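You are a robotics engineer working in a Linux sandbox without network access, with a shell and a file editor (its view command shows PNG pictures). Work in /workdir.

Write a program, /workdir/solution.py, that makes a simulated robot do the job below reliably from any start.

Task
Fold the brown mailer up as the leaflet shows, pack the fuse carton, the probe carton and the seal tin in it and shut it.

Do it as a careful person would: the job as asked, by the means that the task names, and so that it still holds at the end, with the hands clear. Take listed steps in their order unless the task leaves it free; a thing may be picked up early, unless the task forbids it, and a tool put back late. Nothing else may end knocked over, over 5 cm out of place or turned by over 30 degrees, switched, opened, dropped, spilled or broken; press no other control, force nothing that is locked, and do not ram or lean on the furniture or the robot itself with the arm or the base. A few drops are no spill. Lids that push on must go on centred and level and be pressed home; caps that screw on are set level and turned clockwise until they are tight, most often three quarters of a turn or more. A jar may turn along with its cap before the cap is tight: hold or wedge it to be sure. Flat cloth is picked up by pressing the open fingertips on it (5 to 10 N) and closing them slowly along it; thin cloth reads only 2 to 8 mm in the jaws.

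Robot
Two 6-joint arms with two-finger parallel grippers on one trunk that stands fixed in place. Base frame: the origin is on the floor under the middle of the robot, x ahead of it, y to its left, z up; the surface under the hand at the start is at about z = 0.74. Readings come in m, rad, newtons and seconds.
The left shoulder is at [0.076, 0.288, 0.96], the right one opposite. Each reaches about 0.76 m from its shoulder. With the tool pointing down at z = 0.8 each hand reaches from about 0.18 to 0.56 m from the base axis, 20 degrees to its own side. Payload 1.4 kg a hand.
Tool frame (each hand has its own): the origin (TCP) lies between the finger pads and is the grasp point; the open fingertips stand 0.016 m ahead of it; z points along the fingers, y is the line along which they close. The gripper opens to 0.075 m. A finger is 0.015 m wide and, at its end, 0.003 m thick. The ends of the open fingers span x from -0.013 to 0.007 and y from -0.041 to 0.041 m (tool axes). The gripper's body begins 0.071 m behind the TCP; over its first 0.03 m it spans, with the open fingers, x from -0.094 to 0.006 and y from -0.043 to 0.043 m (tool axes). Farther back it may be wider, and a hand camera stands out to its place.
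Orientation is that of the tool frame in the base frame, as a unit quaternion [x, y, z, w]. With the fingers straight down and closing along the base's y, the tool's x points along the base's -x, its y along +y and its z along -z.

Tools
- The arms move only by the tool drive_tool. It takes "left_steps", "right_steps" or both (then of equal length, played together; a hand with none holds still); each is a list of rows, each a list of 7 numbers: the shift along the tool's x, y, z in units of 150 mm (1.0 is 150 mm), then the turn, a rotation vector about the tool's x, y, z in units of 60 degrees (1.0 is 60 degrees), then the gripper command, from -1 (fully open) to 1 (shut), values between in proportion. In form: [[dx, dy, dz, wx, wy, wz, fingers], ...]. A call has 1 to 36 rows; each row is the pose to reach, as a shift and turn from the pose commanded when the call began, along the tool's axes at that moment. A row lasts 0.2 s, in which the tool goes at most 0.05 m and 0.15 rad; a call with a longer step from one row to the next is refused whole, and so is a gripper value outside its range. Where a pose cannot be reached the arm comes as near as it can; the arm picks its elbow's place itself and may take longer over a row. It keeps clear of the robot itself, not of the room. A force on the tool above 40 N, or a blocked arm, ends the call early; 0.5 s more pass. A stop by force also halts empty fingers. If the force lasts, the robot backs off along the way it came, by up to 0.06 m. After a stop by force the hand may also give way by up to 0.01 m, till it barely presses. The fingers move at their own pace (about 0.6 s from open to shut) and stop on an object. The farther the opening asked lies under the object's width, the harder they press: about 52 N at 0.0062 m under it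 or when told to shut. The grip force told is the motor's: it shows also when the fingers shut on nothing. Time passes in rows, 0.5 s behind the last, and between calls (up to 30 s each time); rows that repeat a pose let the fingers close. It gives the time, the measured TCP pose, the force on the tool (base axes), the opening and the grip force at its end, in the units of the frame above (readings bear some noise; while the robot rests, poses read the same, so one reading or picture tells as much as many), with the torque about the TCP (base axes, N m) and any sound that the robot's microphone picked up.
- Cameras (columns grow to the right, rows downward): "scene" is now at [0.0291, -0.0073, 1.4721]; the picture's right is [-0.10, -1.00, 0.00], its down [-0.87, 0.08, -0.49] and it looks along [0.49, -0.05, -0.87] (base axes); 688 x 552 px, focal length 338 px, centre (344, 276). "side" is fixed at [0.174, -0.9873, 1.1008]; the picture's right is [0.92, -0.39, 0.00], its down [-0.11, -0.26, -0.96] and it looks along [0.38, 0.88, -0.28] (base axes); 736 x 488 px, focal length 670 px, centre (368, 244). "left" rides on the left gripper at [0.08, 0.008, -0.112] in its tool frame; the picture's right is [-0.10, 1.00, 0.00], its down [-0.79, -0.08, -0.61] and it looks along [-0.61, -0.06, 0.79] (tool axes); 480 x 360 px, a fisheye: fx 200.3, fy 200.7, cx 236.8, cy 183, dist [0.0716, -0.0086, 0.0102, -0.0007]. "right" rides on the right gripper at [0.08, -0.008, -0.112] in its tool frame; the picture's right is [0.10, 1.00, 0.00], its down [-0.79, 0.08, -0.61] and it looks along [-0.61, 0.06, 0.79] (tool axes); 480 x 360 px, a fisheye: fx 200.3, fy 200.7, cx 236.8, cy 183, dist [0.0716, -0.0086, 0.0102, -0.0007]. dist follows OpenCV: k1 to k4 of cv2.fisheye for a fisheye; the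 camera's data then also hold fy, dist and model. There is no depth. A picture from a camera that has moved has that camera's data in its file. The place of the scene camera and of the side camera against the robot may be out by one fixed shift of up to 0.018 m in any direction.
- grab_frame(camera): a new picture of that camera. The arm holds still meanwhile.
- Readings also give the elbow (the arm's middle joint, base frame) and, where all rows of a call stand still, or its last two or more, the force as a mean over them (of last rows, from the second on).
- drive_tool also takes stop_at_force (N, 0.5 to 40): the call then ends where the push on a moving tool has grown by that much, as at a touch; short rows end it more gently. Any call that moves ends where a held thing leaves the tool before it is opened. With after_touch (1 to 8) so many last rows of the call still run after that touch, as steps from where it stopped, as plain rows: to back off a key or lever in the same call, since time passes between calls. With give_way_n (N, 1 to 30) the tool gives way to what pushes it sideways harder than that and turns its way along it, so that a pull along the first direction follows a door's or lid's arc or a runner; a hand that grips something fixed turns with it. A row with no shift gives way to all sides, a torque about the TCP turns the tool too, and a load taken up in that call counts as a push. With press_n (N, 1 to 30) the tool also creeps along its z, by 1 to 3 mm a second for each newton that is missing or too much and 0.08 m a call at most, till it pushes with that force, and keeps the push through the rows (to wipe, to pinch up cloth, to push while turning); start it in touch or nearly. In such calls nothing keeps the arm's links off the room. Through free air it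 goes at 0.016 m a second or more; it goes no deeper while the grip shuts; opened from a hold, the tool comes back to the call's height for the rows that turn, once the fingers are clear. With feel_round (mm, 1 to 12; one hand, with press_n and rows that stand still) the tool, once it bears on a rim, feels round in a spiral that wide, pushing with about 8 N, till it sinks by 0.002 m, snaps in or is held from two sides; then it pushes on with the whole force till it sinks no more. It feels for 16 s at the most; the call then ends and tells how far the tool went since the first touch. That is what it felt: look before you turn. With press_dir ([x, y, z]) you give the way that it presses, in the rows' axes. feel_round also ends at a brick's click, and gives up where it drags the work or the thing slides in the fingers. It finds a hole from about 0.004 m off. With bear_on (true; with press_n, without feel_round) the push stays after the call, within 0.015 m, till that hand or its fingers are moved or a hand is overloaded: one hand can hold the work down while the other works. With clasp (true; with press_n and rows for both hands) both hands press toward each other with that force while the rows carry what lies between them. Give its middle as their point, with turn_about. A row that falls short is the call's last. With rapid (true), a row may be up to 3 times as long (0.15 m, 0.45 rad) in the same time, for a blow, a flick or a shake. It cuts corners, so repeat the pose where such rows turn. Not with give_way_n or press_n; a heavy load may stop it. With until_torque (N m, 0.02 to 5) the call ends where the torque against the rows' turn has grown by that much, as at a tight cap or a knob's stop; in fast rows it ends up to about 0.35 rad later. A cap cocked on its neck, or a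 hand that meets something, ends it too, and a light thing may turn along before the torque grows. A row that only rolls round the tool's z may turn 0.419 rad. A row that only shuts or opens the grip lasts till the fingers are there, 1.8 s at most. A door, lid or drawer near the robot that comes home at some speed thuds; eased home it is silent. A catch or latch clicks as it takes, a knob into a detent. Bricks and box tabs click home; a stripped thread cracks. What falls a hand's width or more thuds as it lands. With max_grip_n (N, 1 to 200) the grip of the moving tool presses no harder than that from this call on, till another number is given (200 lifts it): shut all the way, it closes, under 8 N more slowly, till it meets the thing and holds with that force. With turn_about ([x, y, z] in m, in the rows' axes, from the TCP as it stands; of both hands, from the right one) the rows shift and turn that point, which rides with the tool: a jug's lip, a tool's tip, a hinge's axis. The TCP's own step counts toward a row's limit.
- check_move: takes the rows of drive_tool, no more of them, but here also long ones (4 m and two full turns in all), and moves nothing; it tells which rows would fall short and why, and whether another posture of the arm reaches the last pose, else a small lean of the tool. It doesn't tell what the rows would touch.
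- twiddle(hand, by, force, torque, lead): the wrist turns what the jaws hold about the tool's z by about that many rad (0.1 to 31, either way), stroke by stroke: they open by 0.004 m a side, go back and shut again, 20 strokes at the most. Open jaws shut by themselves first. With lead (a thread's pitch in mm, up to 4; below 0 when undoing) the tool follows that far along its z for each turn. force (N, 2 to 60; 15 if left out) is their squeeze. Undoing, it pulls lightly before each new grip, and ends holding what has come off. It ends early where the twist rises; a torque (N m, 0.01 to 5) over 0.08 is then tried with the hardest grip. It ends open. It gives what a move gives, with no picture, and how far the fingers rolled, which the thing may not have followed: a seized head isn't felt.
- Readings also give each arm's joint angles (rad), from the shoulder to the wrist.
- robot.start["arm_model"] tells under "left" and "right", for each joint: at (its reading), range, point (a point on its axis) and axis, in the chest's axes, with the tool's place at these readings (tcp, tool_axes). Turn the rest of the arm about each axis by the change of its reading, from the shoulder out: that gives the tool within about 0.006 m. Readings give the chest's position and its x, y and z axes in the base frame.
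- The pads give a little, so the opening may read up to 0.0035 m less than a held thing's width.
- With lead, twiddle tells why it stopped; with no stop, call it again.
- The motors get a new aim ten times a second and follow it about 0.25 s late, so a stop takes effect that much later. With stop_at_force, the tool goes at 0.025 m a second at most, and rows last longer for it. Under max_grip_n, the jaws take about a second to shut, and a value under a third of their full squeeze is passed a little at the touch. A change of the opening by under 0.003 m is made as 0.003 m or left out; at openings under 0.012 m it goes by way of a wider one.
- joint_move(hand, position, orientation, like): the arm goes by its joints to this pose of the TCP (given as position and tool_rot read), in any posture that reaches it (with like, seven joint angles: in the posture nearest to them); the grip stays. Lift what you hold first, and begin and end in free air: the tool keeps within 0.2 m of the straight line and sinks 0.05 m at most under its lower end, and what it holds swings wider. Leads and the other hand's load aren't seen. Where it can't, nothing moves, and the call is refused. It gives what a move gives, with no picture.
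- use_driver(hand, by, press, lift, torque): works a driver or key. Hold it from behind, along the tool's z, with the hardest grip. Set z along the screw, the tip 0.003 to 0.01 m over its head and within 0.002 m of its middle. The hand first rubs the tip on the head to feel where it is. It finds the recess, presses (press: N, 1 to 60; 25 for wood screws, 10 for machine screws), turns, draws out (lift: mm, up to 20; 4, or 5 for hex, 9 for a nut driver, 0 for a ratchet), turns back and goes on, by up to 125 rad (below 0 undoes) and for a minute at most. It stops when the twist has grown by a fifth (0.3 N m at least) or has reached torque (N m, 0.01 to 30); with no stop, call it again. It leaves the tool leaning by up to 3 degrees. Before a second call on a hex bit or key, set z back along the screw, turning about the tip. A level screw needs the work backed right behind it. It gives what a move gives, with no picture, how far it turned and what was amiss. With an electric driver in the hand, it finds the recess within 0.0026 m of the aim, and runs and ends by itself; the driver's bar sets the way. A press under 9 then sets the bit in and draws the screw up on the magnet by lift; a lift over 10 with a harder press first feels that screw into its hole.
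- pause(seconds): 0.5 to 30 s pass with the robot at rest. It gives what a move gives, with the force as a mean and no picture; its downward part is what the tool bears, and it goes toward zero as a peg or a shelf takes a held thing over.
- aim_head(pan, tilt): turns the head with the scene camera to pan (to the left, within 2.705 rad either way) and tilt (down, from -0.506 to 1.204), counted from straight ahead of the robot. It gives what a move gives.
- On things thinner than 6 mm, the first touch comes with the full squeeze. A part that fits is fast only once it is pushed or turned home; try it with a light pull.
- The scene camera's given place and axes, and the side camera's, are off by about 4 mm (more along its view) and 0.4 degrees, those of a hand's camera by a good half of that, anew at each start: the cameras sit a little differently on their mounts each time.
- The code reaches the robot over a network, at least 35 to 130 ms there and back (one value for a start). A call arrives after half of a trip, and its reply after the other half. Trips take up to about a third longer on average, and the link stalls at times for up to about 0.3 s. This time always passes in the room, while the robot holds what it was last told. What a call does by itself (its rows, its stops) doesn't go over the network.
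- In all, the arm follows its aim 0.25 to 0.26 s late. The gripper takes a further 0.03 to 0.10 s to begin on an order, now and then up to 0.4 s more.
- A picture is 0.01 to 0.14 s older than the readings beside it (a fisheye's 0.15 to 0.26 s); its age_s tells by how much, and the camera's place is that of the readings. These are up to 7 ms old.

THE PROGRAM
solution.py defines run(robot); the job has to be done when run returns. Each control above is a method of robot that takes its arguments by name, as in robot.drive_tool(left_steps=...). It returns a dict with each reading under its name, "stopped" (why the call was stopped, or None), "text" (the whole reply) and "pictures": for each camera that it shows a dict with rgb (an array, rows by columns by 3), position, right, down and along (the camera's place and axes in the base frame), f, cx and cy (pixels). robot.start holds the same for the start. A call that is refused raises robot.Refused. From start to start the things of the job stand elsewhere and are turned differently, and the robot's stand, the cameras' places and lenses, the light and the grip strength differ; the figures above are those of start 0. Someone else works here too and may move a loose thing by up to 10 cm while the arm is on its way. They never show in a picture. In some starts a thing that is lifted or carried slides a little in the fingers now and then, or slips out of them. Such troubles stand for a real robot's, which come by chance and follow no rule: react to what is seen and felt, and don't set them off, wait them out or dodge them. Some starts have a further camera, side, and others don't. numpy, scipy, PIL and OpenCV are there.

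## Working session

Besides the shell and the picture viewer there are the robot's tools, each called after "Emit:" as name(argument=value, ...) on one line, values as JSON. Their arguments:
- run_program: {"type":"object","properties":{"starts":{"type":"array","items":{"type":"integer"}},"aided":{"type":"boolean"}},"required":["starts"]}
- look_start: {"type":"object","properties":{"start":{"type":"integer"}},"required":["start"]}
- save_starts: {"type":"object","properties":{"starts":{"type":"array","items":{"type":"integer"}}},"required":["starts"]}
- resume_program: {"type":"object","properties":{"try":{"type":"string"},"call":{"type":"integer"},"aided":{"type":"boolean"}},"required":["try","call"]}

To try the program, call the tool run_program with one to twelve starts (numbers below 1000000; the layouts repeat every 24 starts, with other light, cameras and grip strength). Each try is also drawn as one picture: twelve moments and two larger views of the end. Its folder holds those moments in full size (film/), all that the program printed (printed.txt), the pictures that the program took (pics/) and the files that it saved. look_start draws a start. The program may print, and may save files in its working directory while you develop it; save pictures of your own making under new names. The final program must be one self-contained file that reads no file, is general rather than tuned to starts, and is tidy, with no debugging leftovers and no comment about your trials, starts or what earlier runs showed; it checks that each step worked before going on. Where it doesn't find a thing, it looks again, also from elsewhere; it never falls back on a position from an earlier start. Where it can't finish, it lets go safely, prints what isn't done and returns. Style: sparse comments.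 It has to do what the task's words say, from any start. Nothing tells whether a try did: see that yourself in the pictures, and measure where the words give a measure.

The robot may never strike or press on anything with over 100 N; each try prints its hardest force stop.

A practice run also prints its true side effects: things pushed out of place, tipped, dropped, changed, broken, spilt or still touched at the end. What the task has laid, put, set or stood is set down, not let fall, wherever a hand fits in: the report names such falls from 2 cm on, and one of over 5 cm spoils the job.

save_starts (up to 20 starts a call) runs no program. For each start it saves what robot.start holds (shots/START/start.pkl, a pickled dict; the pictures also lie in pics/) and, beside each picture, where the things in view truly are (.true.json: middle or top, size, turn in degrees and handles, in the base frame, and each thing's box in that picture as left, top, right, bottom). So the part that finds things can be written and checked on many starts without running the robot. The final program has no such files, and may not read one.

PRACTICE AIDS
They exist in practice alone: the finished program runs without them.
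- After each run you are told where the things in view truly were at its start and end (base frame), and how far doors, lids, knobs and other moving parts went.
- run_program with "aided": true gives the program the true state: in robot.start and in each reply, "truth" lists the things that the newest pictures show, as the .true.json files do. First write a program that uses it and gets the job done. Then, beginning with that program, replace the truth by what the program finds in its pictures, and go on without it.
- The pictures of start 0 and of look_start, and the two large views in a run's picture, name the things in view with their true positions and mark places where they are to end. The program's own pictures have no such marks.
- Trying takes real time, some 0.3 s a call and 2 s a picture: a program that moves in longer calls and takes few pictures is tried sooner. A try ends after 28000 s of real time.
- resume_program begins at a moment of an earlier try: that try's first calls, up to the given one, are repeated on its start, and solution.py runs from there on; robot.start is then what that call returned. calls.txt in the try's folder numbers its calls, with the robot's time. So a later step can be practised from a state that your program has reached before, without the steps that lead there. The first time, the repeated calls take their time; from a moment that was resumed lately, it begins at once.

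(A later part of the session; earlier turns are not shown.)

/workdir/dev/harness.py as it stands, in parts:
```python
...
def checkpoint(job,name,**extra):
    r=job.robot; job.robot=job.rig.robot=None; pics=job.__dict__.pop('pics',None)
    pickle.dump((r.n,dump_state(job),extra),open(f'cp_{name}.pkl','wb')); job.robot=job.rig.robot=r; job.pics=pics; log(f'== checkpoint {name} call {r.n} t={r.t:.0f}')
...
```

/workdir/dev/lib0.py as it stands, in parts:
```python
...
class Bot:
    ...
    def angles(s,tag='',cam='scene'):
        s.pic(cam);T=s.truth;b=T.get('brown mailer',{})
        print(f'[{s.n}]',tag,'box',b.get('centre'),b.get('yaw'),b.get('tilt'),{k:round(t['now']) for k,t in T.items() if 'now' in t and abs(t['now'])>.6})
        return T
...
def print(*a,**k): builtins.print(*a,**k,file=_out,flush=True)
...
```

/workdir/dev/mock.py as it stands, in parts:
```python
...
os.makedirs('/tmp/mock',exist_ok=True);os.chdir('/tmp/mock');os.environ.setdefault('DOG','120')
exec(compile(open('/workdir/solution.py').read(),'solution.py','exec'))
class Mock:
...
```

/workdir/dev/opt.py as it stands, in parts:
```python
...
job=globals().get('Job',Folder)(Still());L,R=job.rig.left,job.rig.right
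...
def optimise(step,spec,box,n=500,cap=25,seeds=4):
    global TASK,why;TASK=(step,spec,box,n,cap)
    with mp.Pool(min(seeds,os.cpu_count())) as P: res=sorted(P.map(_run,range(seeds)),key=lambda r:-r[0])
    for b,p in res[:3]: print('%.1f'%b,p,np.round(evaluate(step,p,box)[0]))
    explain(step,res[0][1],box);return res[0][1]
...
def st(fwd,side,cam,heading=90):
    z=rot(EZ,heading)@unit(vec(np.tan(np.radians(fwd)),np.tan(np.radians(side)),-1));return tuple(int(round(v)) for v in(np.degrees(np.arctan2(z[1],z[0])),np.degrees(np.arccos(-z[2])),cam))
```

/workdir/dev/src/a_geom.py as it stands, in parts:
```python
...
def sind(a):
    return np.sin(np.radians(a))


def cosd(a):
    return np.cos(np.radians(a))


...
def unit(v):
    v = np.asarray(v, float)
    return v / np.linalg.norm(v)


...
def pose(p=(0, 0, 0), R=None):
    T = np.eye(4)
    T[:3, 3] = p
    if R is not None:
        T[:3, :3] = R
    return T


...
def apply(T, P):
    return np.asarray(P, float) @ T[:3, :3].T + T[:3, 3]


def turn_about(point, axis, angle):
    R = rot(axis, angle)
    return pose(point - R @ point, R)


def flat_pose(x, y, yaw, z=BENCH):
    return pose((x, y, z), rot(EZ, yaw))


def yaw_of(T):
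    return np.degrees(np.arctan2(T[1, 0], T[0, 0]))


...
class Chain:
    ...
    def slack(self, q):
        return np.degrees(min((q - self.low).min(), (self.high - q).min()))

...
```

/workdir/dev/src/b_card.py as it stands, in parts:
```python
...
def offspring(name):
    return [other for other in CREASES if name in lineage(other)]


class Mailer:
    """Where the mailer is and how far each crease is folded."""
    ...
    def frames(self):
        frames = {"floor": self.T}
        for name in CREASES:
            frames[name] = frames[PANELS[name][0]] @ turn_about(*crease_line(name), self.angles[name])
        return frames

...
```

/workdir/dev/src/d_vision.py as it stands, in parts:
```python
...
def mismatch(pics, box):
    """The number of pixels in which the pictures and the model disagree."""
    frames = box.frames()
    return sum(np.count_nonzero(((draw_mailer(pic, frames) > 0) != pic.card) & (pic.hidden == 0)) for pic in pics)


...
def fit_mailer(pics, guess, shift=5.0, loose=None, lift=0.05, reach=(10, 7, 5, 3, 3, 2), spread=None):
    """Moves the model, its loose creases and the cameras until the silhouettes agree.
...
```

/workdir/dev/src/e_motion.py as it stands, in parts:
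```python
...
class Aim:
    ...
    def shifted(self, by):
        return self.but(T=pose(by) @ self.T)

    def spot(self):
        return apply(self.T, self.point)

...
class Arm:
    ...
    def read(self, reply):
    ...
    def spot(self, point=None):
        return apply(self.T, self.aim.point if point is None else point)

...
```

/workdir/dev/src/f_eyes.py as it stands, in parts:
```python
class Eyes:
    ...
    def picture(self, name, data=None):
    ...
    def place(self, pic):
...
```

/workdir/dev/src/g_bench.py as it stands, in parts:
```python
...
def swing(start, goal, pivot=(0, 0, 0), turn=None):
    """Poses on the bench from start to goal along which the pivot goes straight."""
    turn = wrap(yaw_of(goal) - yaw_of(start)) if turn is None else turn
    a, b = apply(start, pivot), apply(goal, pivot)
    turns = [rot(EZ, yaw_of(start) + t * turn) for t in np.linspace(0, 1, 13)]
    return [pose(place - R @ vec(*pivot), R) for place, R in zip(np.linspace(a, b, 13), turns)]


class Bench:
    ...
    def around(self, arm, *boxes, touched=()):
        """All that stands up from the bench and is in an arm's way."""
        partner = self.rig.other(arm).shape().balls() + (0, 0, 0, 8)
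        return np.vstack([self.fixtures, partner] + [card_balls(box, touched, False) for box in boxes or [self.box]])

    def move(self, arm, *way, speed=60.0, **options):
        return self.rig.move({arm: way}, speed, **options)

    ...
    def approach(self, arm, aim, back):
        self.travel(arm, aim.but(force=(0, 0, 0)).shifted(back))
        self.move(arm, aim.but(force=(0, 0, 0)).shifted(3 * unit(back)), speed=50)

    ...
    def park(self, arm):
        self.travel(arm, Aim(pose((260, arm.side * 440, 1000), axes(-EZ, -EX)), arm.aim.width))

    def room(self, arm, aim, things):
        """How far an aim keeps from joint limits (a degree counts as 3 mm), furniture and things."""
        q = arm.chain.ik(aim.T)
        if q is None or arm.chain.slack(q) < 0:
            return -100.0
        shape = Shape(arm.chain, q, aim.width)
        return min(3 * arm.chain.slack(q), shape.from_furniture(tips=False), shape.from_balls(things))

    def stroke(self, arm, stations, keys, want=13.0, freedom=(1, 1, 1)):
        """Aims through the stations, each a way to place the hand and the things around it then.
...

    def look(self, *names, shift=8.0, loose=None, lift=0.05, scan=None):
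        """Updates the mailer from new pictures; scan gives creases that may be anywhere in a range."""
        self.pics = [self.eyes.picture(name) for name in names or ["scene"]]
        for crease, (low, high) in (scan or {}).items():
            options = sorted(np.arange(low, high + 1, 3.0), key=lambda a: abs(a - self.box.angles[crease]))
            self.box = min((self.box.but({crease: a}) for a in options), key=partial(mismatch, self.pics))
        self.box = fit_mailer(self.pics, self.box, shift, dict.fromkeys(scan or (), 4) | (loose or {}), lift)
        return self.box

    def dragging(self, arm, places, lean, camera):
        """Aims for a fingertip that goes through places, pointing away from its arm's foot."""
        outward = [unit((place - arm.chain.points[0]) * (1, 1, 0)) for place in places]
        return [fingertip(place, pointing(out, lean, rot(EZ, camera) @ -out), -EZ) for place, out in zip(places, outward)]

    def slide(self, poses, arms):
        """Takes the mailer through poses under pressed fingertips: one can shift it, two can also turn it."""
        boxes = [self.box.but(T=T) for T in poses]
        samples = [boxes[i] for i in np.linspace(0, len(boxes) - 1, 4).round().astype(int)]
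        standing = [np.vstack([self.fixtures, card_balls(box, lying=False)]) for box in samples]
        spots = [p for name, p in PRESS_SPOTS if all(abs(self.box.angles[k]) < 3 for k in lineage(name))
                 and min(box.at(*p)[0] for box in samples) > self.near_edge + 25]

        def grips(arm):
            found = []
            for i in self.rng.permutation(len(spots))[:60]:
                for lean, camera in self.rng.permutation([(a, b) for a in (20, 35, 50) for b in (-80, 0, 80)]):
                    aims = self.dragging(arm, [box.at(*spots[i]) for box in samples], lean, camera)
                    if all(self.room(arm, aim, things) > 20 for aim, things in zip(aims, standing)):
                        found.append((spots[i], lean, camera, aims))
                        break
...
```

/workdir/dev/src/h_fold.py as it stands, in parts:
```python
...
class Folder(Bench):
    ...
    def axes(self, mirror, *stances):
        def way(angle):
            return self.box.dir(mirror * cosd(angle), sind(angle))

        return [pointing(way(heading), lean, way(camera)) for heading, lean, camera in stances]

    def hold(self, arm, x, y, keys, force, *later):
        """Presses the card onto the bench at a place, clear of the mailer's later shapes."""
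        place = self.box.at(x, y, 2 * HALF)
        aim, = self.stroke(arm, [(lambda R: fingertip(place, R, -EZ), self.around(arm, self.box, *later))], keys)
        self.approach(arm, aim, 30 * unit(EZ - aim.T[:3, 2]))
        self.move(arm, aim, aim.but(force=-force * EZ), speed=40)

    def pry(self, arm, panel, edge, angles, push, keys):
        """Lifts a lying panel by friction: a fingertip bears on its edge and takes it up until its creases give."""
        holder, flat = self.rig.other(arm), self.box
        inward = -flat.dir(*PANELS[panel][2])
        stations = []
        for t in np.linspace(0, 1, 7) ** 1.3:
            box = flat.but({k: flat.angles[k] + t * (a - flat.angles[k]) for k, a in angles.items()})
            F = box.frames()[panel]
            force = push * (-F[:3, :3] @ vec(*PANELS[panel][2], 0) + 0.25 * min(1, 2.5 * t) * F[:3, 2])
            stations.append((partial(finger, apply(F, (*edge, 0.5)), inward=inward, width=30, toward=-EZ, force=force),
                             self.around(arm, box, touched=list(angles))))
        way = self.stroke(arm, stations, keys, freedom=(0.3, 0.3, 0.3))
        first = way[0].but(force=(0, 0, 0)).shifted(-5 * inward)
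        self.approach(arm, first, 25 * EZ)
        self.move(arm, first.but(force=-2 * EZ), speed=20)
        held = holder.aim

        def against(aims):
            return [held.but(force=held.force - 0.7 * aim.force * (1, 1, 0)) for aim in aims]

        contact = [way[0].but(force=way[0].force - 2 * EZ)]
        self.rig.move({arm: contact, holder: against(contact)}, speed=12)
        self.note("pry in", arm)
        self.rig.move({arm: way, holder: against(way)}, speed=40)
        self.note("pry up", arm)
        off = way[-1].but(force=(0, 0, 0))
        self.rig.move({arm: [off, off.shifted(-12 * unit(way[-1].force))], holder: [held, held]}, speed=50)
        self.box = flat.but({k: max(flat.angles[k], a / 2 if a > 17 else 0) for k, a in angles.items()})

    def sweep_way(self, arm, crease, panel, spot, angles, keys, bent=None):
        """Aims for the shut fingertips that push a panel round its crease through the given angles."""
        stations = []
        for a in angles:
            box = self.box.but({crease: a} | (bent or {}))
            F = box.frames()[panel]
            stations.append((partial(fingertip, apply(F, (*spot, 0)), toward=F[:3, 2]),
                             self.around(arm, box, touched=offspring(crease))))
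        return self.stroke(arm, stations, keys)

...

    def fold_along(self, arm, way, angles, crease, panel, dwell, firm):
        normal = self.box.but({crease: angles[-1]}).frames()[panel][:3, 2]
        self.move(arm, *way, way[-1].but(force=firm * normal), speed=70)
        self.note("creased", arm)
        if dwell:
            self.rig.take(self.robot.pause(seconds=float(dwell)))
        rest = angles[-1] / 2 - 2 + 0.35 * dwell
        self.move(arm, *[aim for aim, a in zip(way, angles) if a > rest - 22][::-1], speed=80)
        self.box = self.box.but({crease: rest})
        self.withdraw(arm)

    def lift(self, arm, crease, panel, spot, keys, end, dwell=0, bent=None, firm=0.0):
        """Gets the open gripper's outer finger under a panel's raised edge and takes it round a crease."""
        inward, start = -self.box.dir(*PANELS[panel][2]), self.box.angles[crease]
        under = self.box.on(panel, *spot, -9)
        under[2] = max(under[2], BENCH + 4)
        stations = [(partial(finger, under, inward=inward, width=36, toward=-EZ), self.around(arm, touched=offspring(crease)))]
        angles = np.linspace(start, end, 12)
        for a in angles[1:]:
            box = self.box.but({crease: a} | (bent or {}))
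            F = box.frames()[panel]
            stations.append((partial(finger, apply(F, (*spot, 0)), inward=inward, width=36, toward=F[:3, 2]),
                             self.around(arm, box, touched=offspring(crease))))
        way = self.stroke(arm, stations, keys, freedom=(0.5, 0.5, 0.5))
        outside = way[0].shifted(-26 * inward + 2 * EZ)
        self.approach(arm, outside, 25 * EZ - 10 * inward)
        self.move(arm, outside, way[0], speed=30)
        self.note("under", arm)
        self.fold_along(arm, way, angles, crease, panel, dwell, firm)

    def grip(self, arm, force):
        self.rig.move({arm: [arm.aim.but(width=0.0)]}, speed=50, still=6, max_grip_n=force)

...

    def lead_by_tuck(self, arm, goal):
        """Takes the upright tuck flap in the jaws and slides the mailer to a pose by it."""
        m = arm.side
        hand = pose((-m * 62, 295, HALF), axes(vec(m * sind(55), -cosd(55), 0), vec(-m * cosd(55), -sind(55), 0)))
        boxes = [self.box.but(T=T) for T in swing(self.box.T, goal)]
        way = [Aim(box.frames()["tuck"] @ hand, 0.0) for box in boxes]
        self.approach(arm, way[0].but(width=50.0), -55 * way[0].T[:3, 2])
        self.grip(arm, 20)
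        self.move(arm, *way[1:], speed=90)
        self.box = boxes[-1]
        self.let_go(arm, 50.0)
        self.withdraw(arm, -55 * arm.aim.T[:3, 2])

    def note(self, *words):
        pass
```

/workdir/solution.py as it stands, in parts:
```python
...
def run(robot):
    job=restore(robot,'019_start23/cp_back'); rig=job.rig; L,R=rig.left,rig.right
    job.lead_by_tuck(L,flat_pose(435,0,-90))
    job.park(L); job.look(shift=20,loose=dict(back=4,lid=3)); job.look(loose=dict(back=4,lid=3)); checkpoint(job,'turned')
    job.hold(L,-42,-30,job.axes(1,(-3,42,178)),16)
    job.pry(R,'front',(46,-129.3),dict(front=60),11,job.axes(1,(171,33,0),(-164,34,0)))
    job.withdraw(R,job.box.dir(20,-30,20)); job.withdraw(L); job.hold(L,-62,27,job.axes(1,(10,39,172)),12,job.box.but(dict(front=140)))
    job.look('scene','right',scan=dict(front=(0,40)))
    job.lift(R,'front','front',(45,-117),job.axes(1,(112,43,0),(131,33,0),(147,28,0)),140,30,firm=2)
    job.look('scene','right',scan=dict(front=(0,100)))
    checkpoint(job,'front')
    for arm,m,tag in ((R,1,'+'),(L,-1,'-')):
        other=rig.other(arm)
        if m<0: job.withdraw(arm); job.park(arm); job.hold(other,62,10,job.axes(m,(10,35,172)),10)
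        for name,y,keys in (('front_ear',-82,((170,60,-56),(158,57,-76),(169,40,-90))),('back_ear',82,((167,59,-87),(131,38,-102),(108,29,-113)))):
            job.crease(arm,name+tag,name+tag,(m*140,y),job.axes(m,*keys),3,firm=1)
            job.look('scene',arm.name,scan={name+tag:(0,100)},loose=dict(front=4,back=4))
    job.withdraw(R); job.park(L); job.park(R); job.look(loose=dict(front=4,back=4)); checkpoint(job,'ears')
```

```bash
cd /workdir; cut -c1-170 runs/020_start23/out.txt; cat runs/020_start23/printed.txt | tail
```

```text
[93] fit  m=1.00 n=187 [452.9  -0.8 740. ] -88.9 | true [457, -4, 741] -90.0 back=79~1(nan) lid=-0~1(nan)
[94] fit  m=1.00 n=188 [453.   -0.8 740. ] -88.8 | true [457, -4, 741] -90.0 back=79~1(nan) lid=-1~1(nan)
== checkpoint turned call 94 t=220
[101] pry in r at [ 38.  -46.8  32.9] off [-8.  82.5 32.4] push [-0.4  1.1 -0.9] felt [ 1.1  1.2 -0.1] w 29.0
[101]     l at [-39.9 -32.9   4.5] off [ 2.1 -2.9  1.5] push [ -0.2  -7.4 -16.7] felt [  1.9  -5.  -20.6] w 0.0
[102] pry in box [458, -3, 741] -89.0 0 front_ear+=1 back=78 back_ear-=-1 back_ear+=-1 lid=1
[103] pry up r at [ 54.8 -39.9  45.7] off [  8.8  56.4 -14. ] push [ 0.1 -0.1  0.1] felt [-1.9  3.7 -0.7] w 29.0
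[103]     l at [-40.8 -32.9   4.5] off [ 1.2 -2.9  1.5] push [  0.1  -5.2 -17.3] felt [  2.7  -4.3 -20.2] w 0.0
[104] pry up box [458, -3, 741] -89.0 0 front_ear+=1 back=78 back_ear+=-1 back_ear-=-1
[112] fit  m=0.94 n=171 [454.8  -0.9 740. ] -88.0 | true [458, -3, 741] -89.0 front=-1~1(0)
   stroke right room 12 bend 4 [(112, 43, 0), (131, 33, 0), (147, 28, 0)]
[115] under r at [  42.  -118.7    4.3] off [-3.  -1.8  0.3] push [-0.4  2.7 -3.1] felt [-0.1  3.1 -3. ] w 35.2
[115]     l at [-60.5  29.    4.2] off [1.2 2.9 1.2] push [ -0.1  -0.1 -11.7] felt [  0.9  -0.4 -13.1] w 0.0
[116] under box [465, -6, 741] -85.0 0 back_ear-=-1 back=77 front_ear+=1 lid=1
[117] creased r at [ 47.7 -14.4  36.8] off [ 2.7  5.6 -1.5] push [-0.2  0.3 -0.3] felt [-1.   1.2 -0.2] w 35.0
[117]     l at [-60.4  29.    4.2] off [1.3 2.9 1.2] push [ -0.1  -0.1 -11.7] felt [  1.9   1.1 -13.9] w 0.0
[118] creased box [465, -6, 741] -85.0 0 back_ear-=-1 back=77 back_ear+=-1 front_ear+=1 lid=1
[123] fit  m=0.77 n=198 [460.1  -3.3 740. ] -84.4 | true [465, -6, 741] -85.0 front=14~2(-0)
== checkpoint front call 123 t=299
   stroke right room 11 bend 19 [(170, 60, -56), (158, 57, -76), (169, 40, -90)]
[126] creased r at [ 60.3 -76.4  34.8] off [-1.2 -2.1 -0.8] push [-0.3  0.2 -0.5] felt [ 0.5  1.7 -0.9] w 0.0
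[126]     l at [-61.2  27.8   4.1] off [1.6 3.  1.1] push [ -0.2  -0.2 -11.6] felt [  2.3   1.7 -14.5] w 0.0
[127] creased box [465, -6, 741] -85.0 0 back_ear-=-1 back=77
[132] fit  m=1.00 n=274 [461.3  -2.6 740. ] -84.0 | true [465, -6, 741] -85.0 front_ear+=1~1(0) front=1~1(nan) back=77~0(77)
   stroke right room 12 bend 40 [(167, 59, -87), (131, 38, -102), (108, 29, -113)]
[135] creased r at [62.1 39.1 29.5] off [0.6 2.3 1.2] push [-1.   1.  -0.4] felt [-0.3 -1.5 -0.5] w 0.0
[135]     l at [-60.5  27.1   4.1] off [1.7 3.1 1.1] push [ -0.2  -0.2 -11.7] felt [  2.3   0.5 -13.7] w 0.0
[136] creased box [466, -6, 741] -85.0 0 back_ear+=136 back_ear-=-1 back=72 lid=1
[141] fit  m=0.87 n=304 [461.   -2.9 740. ] -84.0 | true [466, -6, 741] -85.0 back_ear+=77~0(78) front=1~1(nan) back=71~0(71)
   stroke right room 13 bend 23 [(170, 35, 8)]
   stroke left room 11 bend 22 [(10, 60, -124), (22, 57, -104), (11, 40, -90)]
   ![147] stops so far: 1, the hardest at 49 N
   ![147] stopped in row 13 (left hand): the force on the tool passed its limit at 49 N (the readings are from after the stop); the commanded pose is now the measured one
   ![149] stops so far: 2, the hardest at 49 N
   ![149] stopped in row 3 (left hand): the force on the tool passed its limit at 40 N (the readings are from after the stop); the commanded pose is now the measured one
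   ![151] stops so far: 3, the hardest at 49 N
   ![151] stopped in row 5 (left hand): the force on the tool passed its limit at 40 N (the readings are from after the stop); the commanded pose is now the measured one
    ~~~~~~~~~~~~~^^^^^^^^^^^^^^^^^^^^^^^^^^^^^^^^^^^^^^^^^^^^^^^^^^^^^^^^^^^^^^^
  File "/workdir/dev/src/g_bench.py", line 56, in approach
    self.travel(arm, aim.but(force=(0, 0, 0)).shifted(back))
    ~~~~~~~~~~~^^^^^^^^^^^^^^^^^^^^^^^^^^^^^^^^^^^^^^^^^^^^^
  File "/workdir/dev/src/g_bench.py", line 53, in travel
    self.rig.travel(arm, goal, self.obstacles(), margin)
    ~~~~~~~~~~~~~~~^^^^^^^^^^^^^^^^^^^^^^^^^^^^^^^^^^^^^
  File "/workdir/dev/src/e_motion.py", line 275, in travel
    raise Failed(f"the {arm.name} arm finds no free way")
<run_path>.Failed: the left arm finds no free way
```

```bash
cd /workdir; sed -n 86,125p runs/020_start23/calls.txt | tr '\n' ';'; ls runs/020_start23/pics | tr '\n' ' '
```

```text
86 200.5 s drive_tool;87 202.5 s drive_tool;88 207.5 s drive_tool;89 211.5 s drive_tool;90 213.6 s drive_tool;91 215.8 s drive_tool;92 219.9 s drive_tool;93 219.9 s grab_frame;94 220.2 s grab_frame;95 224.4 s drive_tool;96 225.7 s drive_tool;97 228.1 s drive_tool;98 232.2 s drive_tool;99 233.6 s drive_tool;100 234.6 s drive_tool;101 236.4 s drive_tool;102 236.4 s grab_frame;103 239.2 s drive_tool;104 239.3 s grab_frame;105 241.3 s drive_tool;106 243.3 s drive_tool;107 246.5 s drive_tool;108 248.9 s drive_tool;109 250.3 s drive_tool;110 252.2 s drive_tool;111 252.3 s grab_frame;112 252.4 s grab_frame;113 256.6 s drive_tool;114 258.0 s drive_tool;115 259.8 s drive_tool;116 259.9 s grab_frame;117 263.6 s drive_tool;118 263.7 s grab_frame;119 294.3 s pause;120 296.9 s drive_tool;121 298.8 s drive_tool;122 298.9 s grab_frame;123 299.0 s grab_frame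;124 305.0 s drive_tool;125 306.2 s drive_tool;111_scene.json 111_scene.png 121_scene.json 121_scene.png 122_scene.json 122_scene.png 131_right.json 131_right.png 133_right.json 133_right.png 141_scene.json 141_scene.png 142_right.json 142_right.png 146_right.json 146_right.png 148_right.json 148_right.png 153_scene.json 153_scene.png 154_right.json 154_right.png 158_right.json 158_right.png 163_scene.json 163_scene.png 164_right.json 164_right.png 168_right.json 168_right.png 173_scene.json 173_scene.png 174_right.json 174_right.png 
```

View /workdir/runs/020_start23/film.png

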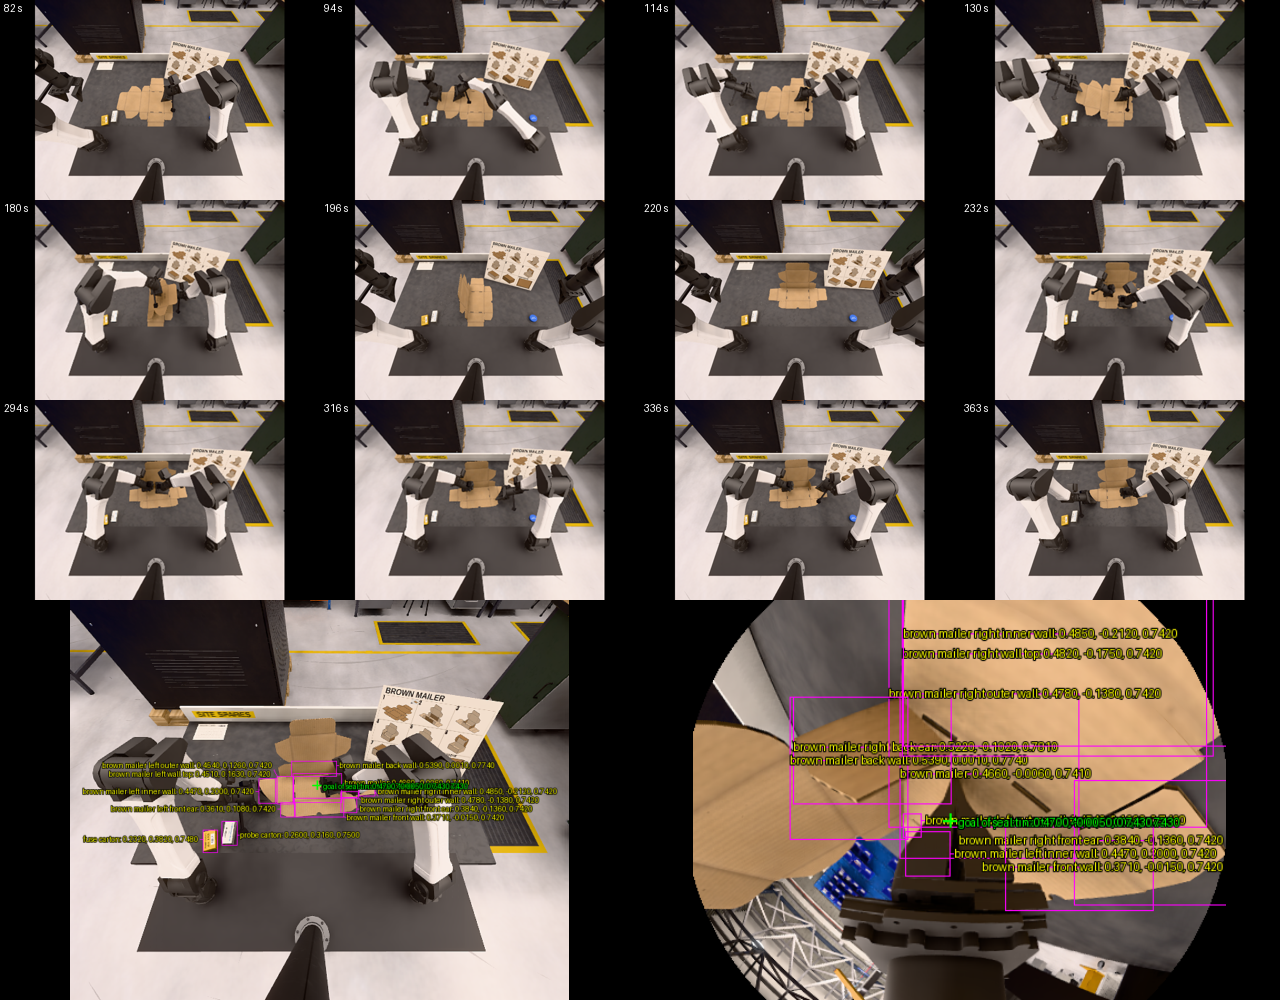

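```bash
cd /workdir; python3 - <<'EOF'
p='/workdir/dev/src/h_fold.py';s=open(p).read()
a=s.index('        first = way[0].but(force=(0, 0, 0)).shifted(-5 * inward)');b=s.index('    def sweep_way(')
s=s[:a]+'''        first, held = way[0].but(force=-3 * EZ), holder.aim

        def push_on(aims, speed):
            against = [held.but(force=held.force - 0.5 * aim.force * (1, 1, 0)) for aim in aims]
            self.rig.move({arm: aims, holder: against}, speed)

        self.approach(arm, first.shifted(-7 * inward), 25 * EZ)
        self.move(arm, first.shifted(-7 * inward), speed=20)
        push_on([first.shifted(4 * inward), first.shifted(4 * inward).but(force=4.5 * inward - 3 * EZ)], 20)
        self.note("pry in", arm)
        miss = arm.spot() - first.spot()
        if miss @ inward < 9:
            way = [aim.shifted(miss) for aim in way]
            push_on([way[0].but(force=way[0].force - 2 * EZ)] + way[1:], 40)
            self.note("pry up", arm)
        off = arm.aim.but(force=(0, 0, 0))
        push_on([off, off.shifted(-12 * unit(arm.aim.force) + 4 * EZ)], 50)
        self.box = flat.but({k: max(flat.angles[k], 0.5 * (a - 18)) for k, a in angles.items()})

'''+s[b:]
open(p,'w').write(s)
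p='/workdir/dev/src/g_bench.py';s=open(p).read()
s=s.replace("        if q is None or arm.chain.slack(q) < 0:\n","        if q is None or arm.chain.slack(q) < 0 or apply(aim.T, TIP)[2] < BENCH - 2:\n");open(p,'w').write(s)
p='/workdir/solution.py';s=open(p).read()
a=s.index("    job.lead_by_tuck");b=s.index("    job.hold(L,-42")
s=s[:a]+"    job.slide(swing(job.box.T,flat_pose(438,0,yaw_of(job.box.T))),[R]); job.park(R); job.look(shift=10)\n"+s[b:]
s=s.replace("019_start23/cp_back","020_start23/cp_turned").replace("dict(front=60),11","dict(front=60),10").replace("    job.lift(R,","    assert job.box.angles['front']>12\n    job.lift(R,").replace("    checkpoint(job,'front')","    checkpoint(job,'front'); assert job.box.angles['front']>60")
open(p,'w').write(s)
EOF
cd dev; DOG=200 timeout 220 python3 mock.py 23 | cut -c1-200 | grep -v ' at \[\| box \['; head -12 /tmp/mock/out.txt
```

```text
fit  m=1.00 n=190 [437.2  -0.3 740. ] -88.7 | true [431, 51, 741] 2.0 
[117] fit  m=0.99 n=165 [437.4  -0.  740. ] -88.6 | true [431, 51, 741] 2.0 front=21~0(0)
   stroke right room 12 bend 7 [(112, 43, 0), (131, 33, 0), (147, 28, 0)]
[128] fit  m=1.00 n=272 [437.2  -0.4 740. ] -88.5 | true [431, 51, 741] 2.0 front=74~3(0)
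== checkpoint front call 128 t=88
   stroke right room 12 bend 14 [(170, 60, -56), (158, 57, -76), (169, 40, -90)]
[137] fit  m=0.98 n=262 [437.3  -0.6 740. ] -88.4 | true [431, 51, 741] 2.0 front_ear+=87~4(nan) front=74~3(0) back=79~0(-0)
   stroke right room 9 bend 28 [(167, 59, -87), (131, 38, -102), (108, 29, -113)]
[146] fit  m=1.00 n=322 [437.3  -0.5 740. ] -88.4 | true [431, 51, 741] 2.0 back_ear+=70~2(nan) front=71~1(0) back=79~0(-0)
   stroke right room 13 bend 36 [(170, 35, 8)]
[160] fit  m=0.99 n=227 [437.3  -0.2 740. ] -88.6 | true [431, 51, 741] 2.0 front_ear-=69~4(-0) front=71~4(0) back=79~0(-0)
   stroke left room 8 bend 7 [(13, 59, -93), (49, 38, -78), (72, 29, -67)]
[169] fit  m=1.00 n=322 [437.2  -0.3 740. ] -88.6 | true [431, 51, 741] 2.0 back_ear-=66~3(0) front=70~1(0) back=79~0(-0)
[173] fit  m=1.00 n=208 [436.7  -0.3 740. ] -88.6 | true [431, 51, 741] 2.0 front=70~4(0) back=79~0(-0)
== checkpoint ears call 173 t=175
 cpu 14.524595022201538
[101] fit  m=1.00 n=190 [437.2  -0.3 740. ] -88.7 | true [431, 51, 741] 2.0 
[108] pry in r at [ 46.8 -95.8   3.7] off [ 0.8 29.5  3.2] push [-0.   0.1  0.1] felt [0. 0. 0.] w 30.0
[108]     l at [ -92.4 -101.3  -57.5] off [-50.4 -71.3 -60.5] push [-0.5  0.2  2. ] felt [0. 0. 0.] w 0.0
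[109] pry in box [431, 51, 741] 2.0 0 
[117] fit  m=0.99 n=165 [437.4  -0.  740. ] -88.6 | true [431, 51, 741] 2.0 front=21~0(0)
   stroke right room 12 bend 7 [(112, 43, 0), (131, 33, 0), (147, 28, 0)]
[120] under r at [  42.8 -115.3   10.6] off [-2.2  1.8 -0.7] push [ 0.6 -1.7  1.9] felt [0. 0. 0.] w 36.0
[120]     l at [-95.3 -22.6 -49.5] off [-33.6 -49.5 -52.5] push [-0.4 -0.3  1.6] felt [0. 0. 0.] w 0.0
[121] under box [431, 51, 741] 2.0 0 
[122] creased r at [ 47.7 -15.1  34.9] off [ 2.7  4.9 -3.5] push [ 0.  -0.   0.7] felt [0. 0. 0.] w 36.0
[122]     l at [-95.3 -22.6 -49.5] off [-33.6 -49.5 -52.5] push [-0.4 -0.3  1.6] felt [0. 0. 0.] w 0.0
[123] creased box [431, 51, 741] 2.0 0 
```

Emit:
resume_program(try="020_start23", call=94, aided=true)

```text
start 23: the program crashed; ended at 316 s after 36 calls; force stops 0; side effects: spares box is still touched; picture: runs/021_start23/film.png
truly, at the start (base frame, m): brown mailer middle [0.431, 0.051, 0.741], turned 2.0 degrees; fuse carton middle [0.232, 0.382, 0.748], turned 14.0 degrees; brown mailer inside top [0.431, 0.055, 0.743], turned 2.0 degrees; probe carton middle [0.26, 0.316, 0.75], turned -177.0 degrees; seal tin middle [0.248, -0.416, 0.748], turned -86.0 degrees; brown mailer left front ear middle [0.311, -0.047, 0.741], turned to -0.0 degrees (shut 90.0, open 0.0); brown mailer left lid wing middle [0.313, 0.237, 0.741], turned to 0.0 degrees (shut 90.0, open 0.0); brown mailer left back ear middle [0.305, 0.141, 0.741], turned to 0.0 degrees (shut 90.0, open 0.0); brown mailer left wall top middle [0.261, 0.046, 0.741], turned to 0.0 degrees (shut 90.0, open 0.0); brown mailer left inner wall middle [0.224, 0.045, 0.741], turned to 0.0 degrees (shut 90.0, open 0.0); brown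 mailer left outer wall middle [0.298, 0.047, 0.741], turned to 0.0 degrees (shut 90.0, open 0.0); brown mailer lid middle [0.425, 0.24, 0.741], turned to -0.0 degrees (shut 90.0, open 0.0); brown mailer front wall middle [0.433, -0.045, 0.741], turned to 0.0 degrees (shut 90.0, open 0.0); brown mailer back wall middle [0.428, 0.146, 0.741], turned to -0.0 degrees (shut 90.0, open 0.0); brown mailer tuck flap middle [0.423, 0.33, 0.741], turned to -0.0 degrees (shut 90.0, open 0.0); brown mailer right lid wing middle [0.538, 0.244, 0.741], turned to 0.0 degrees (shut 90.0, open 0.0)
truly, at the end (base frame, m): brown mailer middle [0.461, -0.001, 0.741], turned -85.0 degrees; fuse carton middle [0.232, 0.382, 0.748], turned 14.0 degrees; brown mailer inside top [0.465, 0.0, 0.743], turned -85.0 degrees; probe carton middle [0.26, 0.316, 0.75], turned -177.0 degrees; seal tin middle [0.248, -0.416, 0.748], turned -86.0 degrees; brown mailer left back ear middle [0.519, 0.128, 0.773], turned to -1.1 degrees (shut 90.0, open 0.0); brown mailer left outer wall middle [0.448, 0.131, 0.742], turned to 0.0 degrees (shut 90.0, open 0.0); brown mailer back wall middle [0.53, 0.006, 0.775], turned to 76.4 degrees (shut 90.0, open 0.0); brown mailer left wall top middle [0.445, 0.168, 0.742], turned to -0.0 degrees (shut 90.0, open 0.0); brown mailer front wall middle [0.366, -0.01, 0.742], turned to 0.0 degrees (shut 90.0, open 0.0); brown mailer right front ear middle [0.378, -0.131, 0.742], turned to 0.8 degrees (shut 90.0, open 0.0); brown mailer left lid wing middle [0.541, 0.12, 0.867], turned to 0.0 degrees (shut 90.0, open 0.0); brown mailer left front ear middle [0.355, 0.112, 0.742], turned to 0.0 degrees (shut 90.0, open 0.0); brown mailer lid middle [0.551, 0.008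, 0.866], turned to 0.6 degrees (shut 90.0, open 0.0); brown mailer left inner wall middle [0.441, 0.205, 0.742], turned to 0.0 degrees (shut 90.0, open 0.0); brown mailer right outer wall middle [0.473, -0.133, 0.742], turned to 0.0 degrees (shut 90.0, open 0.0)
truly, parts that move: brown mailer left front ear turns from 90 (shut) to 0 (open) degrees: -0 at the start, -0 to -0 on the way, 0 at the end; brown mailer left lid wing turns from 90 (shut) to 0 (open) degrees: 0 at the start, 0 to 0 on the way, 0 at the end; brown mailer left back ear turns from 90 (shut) to 0 (open) degrees: 0 at the start, -1.2 to 0 on the way, -1.1 at the end; brown mailer left wall top turns from 90 (shut) to 0 (open) degrees: 0 at the start, 0 to 0 on the way, -0 at the end; brown mailer left inner wall turns from 90 (shut) to 0 (open) degrees: 0 at the start, 0 to 0 on the way, 0 at the end; brown mailer left outer wall turns from 90 (shut) to 0 (open) degrees: 0 at the start, 0 to 0 on the way, 0 at the end; brown mailer lid turns from 90 (shut) to 0 (open) degrees: -0 at the start, -0 to 1.3 on the way, 0.6 at the end; brown mailer front wall turns from 90 (shut) to 0 (open) degrees: 0 at the start, 0 to 0.2 on the way, 0 at the end
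Traceback (most recent call last):
  File "solution.py", line 12, in run
    checkpoint(job,'front'); assert job.box.angles['front']>60
                                    ^^^^^^^^^^^^^^^^^^^^^^^^^^
AssertionError
```

```bash
cd /workdir; cut -c1-170 runs/021_start23/out.txt
```

```text
[101] fit  m=1.00 n=188 [448.6  -0.9 740. ] -88.8 | true [452, -4, 741] -90.0 
[108] pry in r at [  50.8 -128.2    0.8] off [ 4.8 -2.9  0.3] push [-2.1  5.5 -6.7] felt [-1.   3.7 -2.7] w 29.2
[108]     l at [-42.5 -34.1   4.7] off [-0.5 -4.1  1.7] push [  0.5  -1.7 -17.3] felt [  1.8  -0.6 -20. ] w 0.0
[109] pry in box [452, -4, 741] -90.0 0 front_ear+=1 back=77 back_ear-=-1 lid=1
[110] pry up r at [ 58.5 -44.4  48.2] off [  7.8  50.8 -11.8] push [ 0.1 -0.1  0.6] felt [-0.6  1.3 -0.8] w 29.0
[110]     l at [-44.  -33.5   3.8] off [-2.  -3.5  0.8] push [  1.1  -3.1 -18.3] felt [  2.9  -2.3 -20.7] w 0.0
[111] pry up box [460, 0, 741] -85.0 0 front_ear+=1 back=76 back_ear-=-1 back_ear+=-1
[119] fit  m=0.37 n=157 [453.5   0.7 740. ] -87.1 | true [460, -1, 741] -85.0 front=31~2(0)
   stroke right room 13 bend 16 [(112, 43, 0), (131, 33, 0), (147, 28, 0)]
[122] under r at [  46.  -114.2   20.8] off [ 1.   0.3 -0.3] push [ 0.2 -0.8  0.8] felt [-0.4  0.5 -1. ] w 35.0
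[122]     l at [-57.9  24.8   4. ] off [1.9 0.9 1. ] push [ -0.3  -0.  -11.5] felt [  1.1   1.4 -15.1] w 0.0
[123] under box [461, -1, 741] -85.0 0 back_ear-=-1 back=76 front_ear+=1
[124] creased r at [ 48.4 -15.5  37.1] off [ 3.4  4.4 -1.2] push [-0.2  0.1 -0.1] felt [ 0.7  1.2 -1.4] w 35.0
[124]     l at [-57.9  24.8   4. ] off [1.9 0.9 1. ] push [ -0.3  -0.  -11.5] felt [  1.1   0.7 -14.8] w 0.0
[125] creased box [461, -1, 741] -85.0 0 back_ear-=-1 back=76 back_ear+=-1 front_ear+=1
[130] fit  m=0.86 n=220 [456.4   1.8 740. ] -83.7 | true [461, -1, 741] -85.0 front=5~1(0)
== checkpoint front call 130 t=316
```

```bash
cd /workdir
python3 - <<'EOF'
p='/workdir/dev/src/g_bench.py';s=open(p).read()
a=s.index('    def look(');b=s.index('    def dragging(')
s=s[:a]+'''    def look(self, *names, shift=8.0, loose=None, lift=0.05, scan=None):
        """Updates the mailer from new pictures; scan gives creases that may be anywhere in a range."""
        self.pics = pics = [self.eyes.picture(name) for name in names or ["scene"]]
        scan = scan or {}
        loose = dict.fromkeys(scan, 4) | (loose or {})

        def fitted(box, slid, reach):
            for pic in pics:
                self.eyes.place(pic)
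            return fit_mailer(pics, box, slid, loose, lift, reach)

        def scanned(box):
            for crease, (low, high) in scan.items():
                options = sorted(np.arange(low, high + 1, 3.0), key=lambda a: abs(a - box.angles[crease]))
                box = min((box.but({crease: a}) for a in options), key=partial(mismatch, pics))
            return box

        def tried(box, slid, reach):
            box = fitted(scanned(fitted(box, slid, reach)), shift, (7, 5, 3, 3, 2))
            box.mismatch = mismatch(pics, box)
            return box

        found = [tried(scanned(self.box), shift, (10, 7, 5))]
        if found[0].match < 0.9:
            found += [tried(box, 25, (28, 20, 14, 10, 7, 5)) for box in (self.box, found[0])]
        self.box = min(found, key=lambda box: box.mismatch)
        return self.box

'''+s[b:]
open(p,'w').write(s)
p='/workdir/dev/src/h_fold.py';s=open(p).read()
a=s.index('    def lift(');b=s.index('    def fold_along(') if s.index('    def fold_along(')>s.index('    def lift(') else s.index('    def grip(')
s=s[:a]+'''    def lift_way(self, arm, crease, panel, spot, angles, keys, bent=None):
        """Aims for the open gripper's outer finger that takes a panel round a crease from below."""
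        inward, stations = -self.box.dir(*PANELS[panel][2]), []
        for a, width in zip(angles, np.interp(angles, (15, 70), (60, 24))):
            box = self.box.but({crease: a} | (bent or {}))
            F = box.frames()[panel]
            stations.append((partial(finger, apply(F, (*spot, 0)), inward=inward, width=width, toward=F[:3, 2] - EZ),
                             self.around(arm, box, touched=offspring(crease))))
        return self.stroke(arm, stations, keys, freedom=(0.5, 0.5, 0.5))

'''+s[b:]
a=s.index('    def lead_by_tuck(');b=s.index('    def note(')
s=s[:a]+'''    def at_wing(self, arm, box):
        """The aim that holds the wing on the arm's side of the upright lid."""
        m = arm.side
        hand = pose((-m * 130, 208, HALF), axes(vec(m * sind(60), -cosd(60), 0), vec(-m * cosd(60), -sind(60), 0)))
        return Aim(box.frames()["wing-" if m > 0 else "wing+"] @ hand, 0.0)

    def take_wing(self, arm):
        aim = self.at_wing(arm, self.box).but(width=50.0)
        self.approach(arm, aim, -55 * aim.T[:3, 2])
        self.grip(arm, 20)

    def tipped(self, box, angle):
        """The mailer rocked back on its back wall's crease, which its floor's weight opens a little."""
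        T = box.T @ turn_about(vec(0, FLOOR_Y, 0), -EX, angle)
        return box.but({"back": box.angles["back"] - min(angle, 7), "lid": box.angles["lid"] - min(angle, 2)}, T)

'''+s[b:]
open(p,'w').write(s)
EOF
cd dev; grep -n "def " src/h_fold.py; cat > o_front.py <<'EOF'
exec(open('/workdir/dev/opt.py').read())
box=Mailer(flat_pose(440,0,-90),dict(back=78,lid=1,tuck=12))
for x in (420,440,460,480):
    b=box.but(T=flat_pose(x,0,-90));job.box=b;job.park(R)
    print(x,[round(job.room(L,job.at_wing(L,c),job.around(L,c,touched=['wing-']))) for c in [b.but(T=T) for T in swing(flat_pose(385,-30,0),b.T)[::3]]+[job.tipped(b,10),job.tipped(b,16)]])
def lift(at,hold,x,keys):
    job.hold(L,*at,job.axes(1,hold),12,job.box.but(dict(front=140)))
    job.lift_way(R,'front','front',(x,-115),np.linspace(4,140,12),job.axes(1,*[st(*k) for k in keys]))
p=optimise(lift,dict(at=((-45,3),(15,4),(1.5,1)),hold=((-10,40,172),(40,15,40),.2),x=(32,10,1),keys=(((45,20,0),(30,25,0),(15,25,0)),((4,15,5),(15,15,10),(15,15,10)),.5)),box,500,seeds=2);print([st(*k) for k in p['keys']])
EOF
time OMP_NUM_THREADS=1 python3 o_front.py
```

```text
6:def finger(place, R, inward, width, toward, force=(0, 0, 0)):
18:    def axes(self, mirror, *stances):
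19:        def way(angle):
24:    def hold(self, arm, x, y, keys, force, *later):
31:    def pry(self, arm, panel, edge, angles, push, keys):
45:        def push_on(aims, speed):
62:    def sweep_way(self, arm, crease, panel, spot, angles, keys, bent=None):
72:    def crease(self, arm, crease, panel, spot, keys, dwell, end=LIMIT, bent=None, firm=1.5):
80:    def fold_along(self, arm, way, angles, crease, panel, dwell, firm):
91:    def lift_way(self, arm, crease, panel, spot, angles, keys, bent=None):
101:    def grip(self, arm, force):
104:    def let_go(self, arm, width):
107:    def at_wing(self, arm, box):
113:    def take_wing(self, arm):
118:    def tipped(self, box, angle):
123:    def note(self, *words):
420 [-26, -15, 14, 14, 14, -100, -100]
440 [-26, -14, 14, 14, 14, -100, -100]
460 [-26, -9, 14, 14, 13, -100, -100]
480 [-26, -4, 14, 14, -100, -100, -100]
0.7 {'at': [-48, 7], 'hold': [-2, 40, 170], 'x': 32, 'keys': [[44, 25, 1], [22, 28, 0], [18, 38, -5]]} [-0. 12.]
-3.6 {'at': [-48, 4], 'hold': [-9, 45, 155], 'x': 35, 'keys': [[46, 19, -1], [29, 24, -1], [14, 33, -3]]} [-6. 12.]
   left [0] worst: joint 5 137 furn 31 partner 436 fixt 199
   right [14 14 12 12 14 15 16 16 17 17 17 17] worst: joint 2 117 furn 77 partner 32 fixt 322
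[(116, 47, 1), (143, 34, 0), (157, 40, -5)]
real	0m18.645s
user	0m36.038s
sys	0m0.080s
```

```bash
cd /workdir/dev; cat > /tmp/t.py <<'EOF'
exec(open('/workdir/dev/opt.py').read())
b=Mailer(flat_pose(430,0,-90),dict(back=78,lid=1,tuck=12));job.box=b;job.park(R)
samples=[b.but(T=T) for T in swing(flat_pose(385,-30,0),b.T)[::3]]+[job.tipped(b,9),job.tipped(b,13)]
def det(aim):
    q=L.chain.ik(aim.T)
    return 'x' if q is None else '%d:%.0f'%(np.minimum(q-L.chain.low,L.chain.high-q).argmin(),L.chain.slack(q))
for panel,xy in (('tuck',(-65,285)),('wing-',(-130,212))):
 for t in (15,30,45,60,75,90):
  for c in (1,-1):
    r=[];d=[]
    for s in samples:
        F=s.frames()[panel];Rm=F[:3,:3]@axes(vec(sind(t),-cosd(t),0),vec(-c*cosd(t),-c*sind(t),0))
        a=Aim(pose(apply(F,(*xy,1.5)),Rm),30);r.append(job.room(L,a,job.around(L,s,touched=[panel])));d.append(det(a))
    print(panel,t,c,np.round(r),d[-3:])
print(np.degrees(L.chain.low),np.degrees(L.chain.high))
EOF
python3 /tmp/t.py
```

```text
tuck 15 1 [  15.   15.   15.   15. -100. -100. -100.] ['x', 'x', 'x']
tuck 15 -1 [-100. -100. -100. -100. -100. -100. -100.] ['3:-2', 'x', 'x']
tuck 30 1 [  14.   14.   14.   14. -100. -100. -100.] ['x', 'x', 'x']
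tuck 30 -1 [-100. -100. -100. -100.   15. -100. -100.] ['5:12', 'x', 'x']
tuck 45 1 [  14.   14.   14.   14.   14. -100. -100.] ['3:19', 'x', 'x']
tuck 45 -1 [-100. -100. -100. -100.   14. -100. -100.] ['5:13', 'x', 'x']
tuck 60 1 [  17.   17.   17.   17.   17. -100. -100.] ['4:31', 'x', 'x']
tuck 60 -1 [-100. -100. -100. -100.   10. -100. -100.] ['5:12', 'x', 'x']
tuck 75 1 [   2.   20.   20.   20.   20. -100. -100.] ['4:16', 'x', 'x']
tuck 75 -1 [-100. -100. -100. -100.    2.    4. -100.] ['5:1', '5:1', 'x']
tuck 90 1 [21. 21. 21. 21. 19. 16. 15.] ['4:6', '4:5', '4:5']
tuck 90 -1 [-100. -100. -100. -100. -100. -100. -100.] ['5:-61', '5:-45', '5:-41']
wing- 15 1 [  -9.   -9.   -9.   -9. -100. -100. -100.] ['x', 'x', 'x']
wing- 15 -1 [   2. -100. -100. -100. -100. -100. -100.] ['3:-4', 'x', 'x']
wing- 30 1 [   3.    3.    3.    3. -100. -100. -100.] ['x', 'x', 'x']
wing- 30 -1 [ -10. -100. -100. -100.   21. -100. -100.] ['3:8', 'x', 'x']
wing- 45 1 [ -15.   11.   20.   20.   20. -100. -100.] ['3:8', 'x', 'x']
wing- 45 -1 [ -15. -100. -100. -100.   20. -100. -100.] ['3:16', 'x', 'x']
wing- 60 1 [ -26.  -15.   22.   22.   22. -100. -100.] ['3:17', 'x', 'x']
wing- 60 -1 [ -33. -100. -100. -100.   19. -100. -100.] ['3:22', 'x', 'x']
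wing- 75 1 [ -26. -100.   22.   22.   22. -100. -100.] ['4:13', 'x', 'x']
wing- 75 -1 [ -51. -100. -100. -100.   21. -100. -100.] ['4:13', 'x', 'x']
wing- 90 1 [-100. -100. -100.   11. -100. -100. -100.] ['4:-2', '4:-2', '4:-2']
wing- 90 -1 [-100. -100. -100. -100. -100. -100. -100.] ['5:-51', '5:-33', '5:-29']
[-148.  -88.    2.  -88.    2. -118.] [173. 118. 175.  88. 178. 118.]
```

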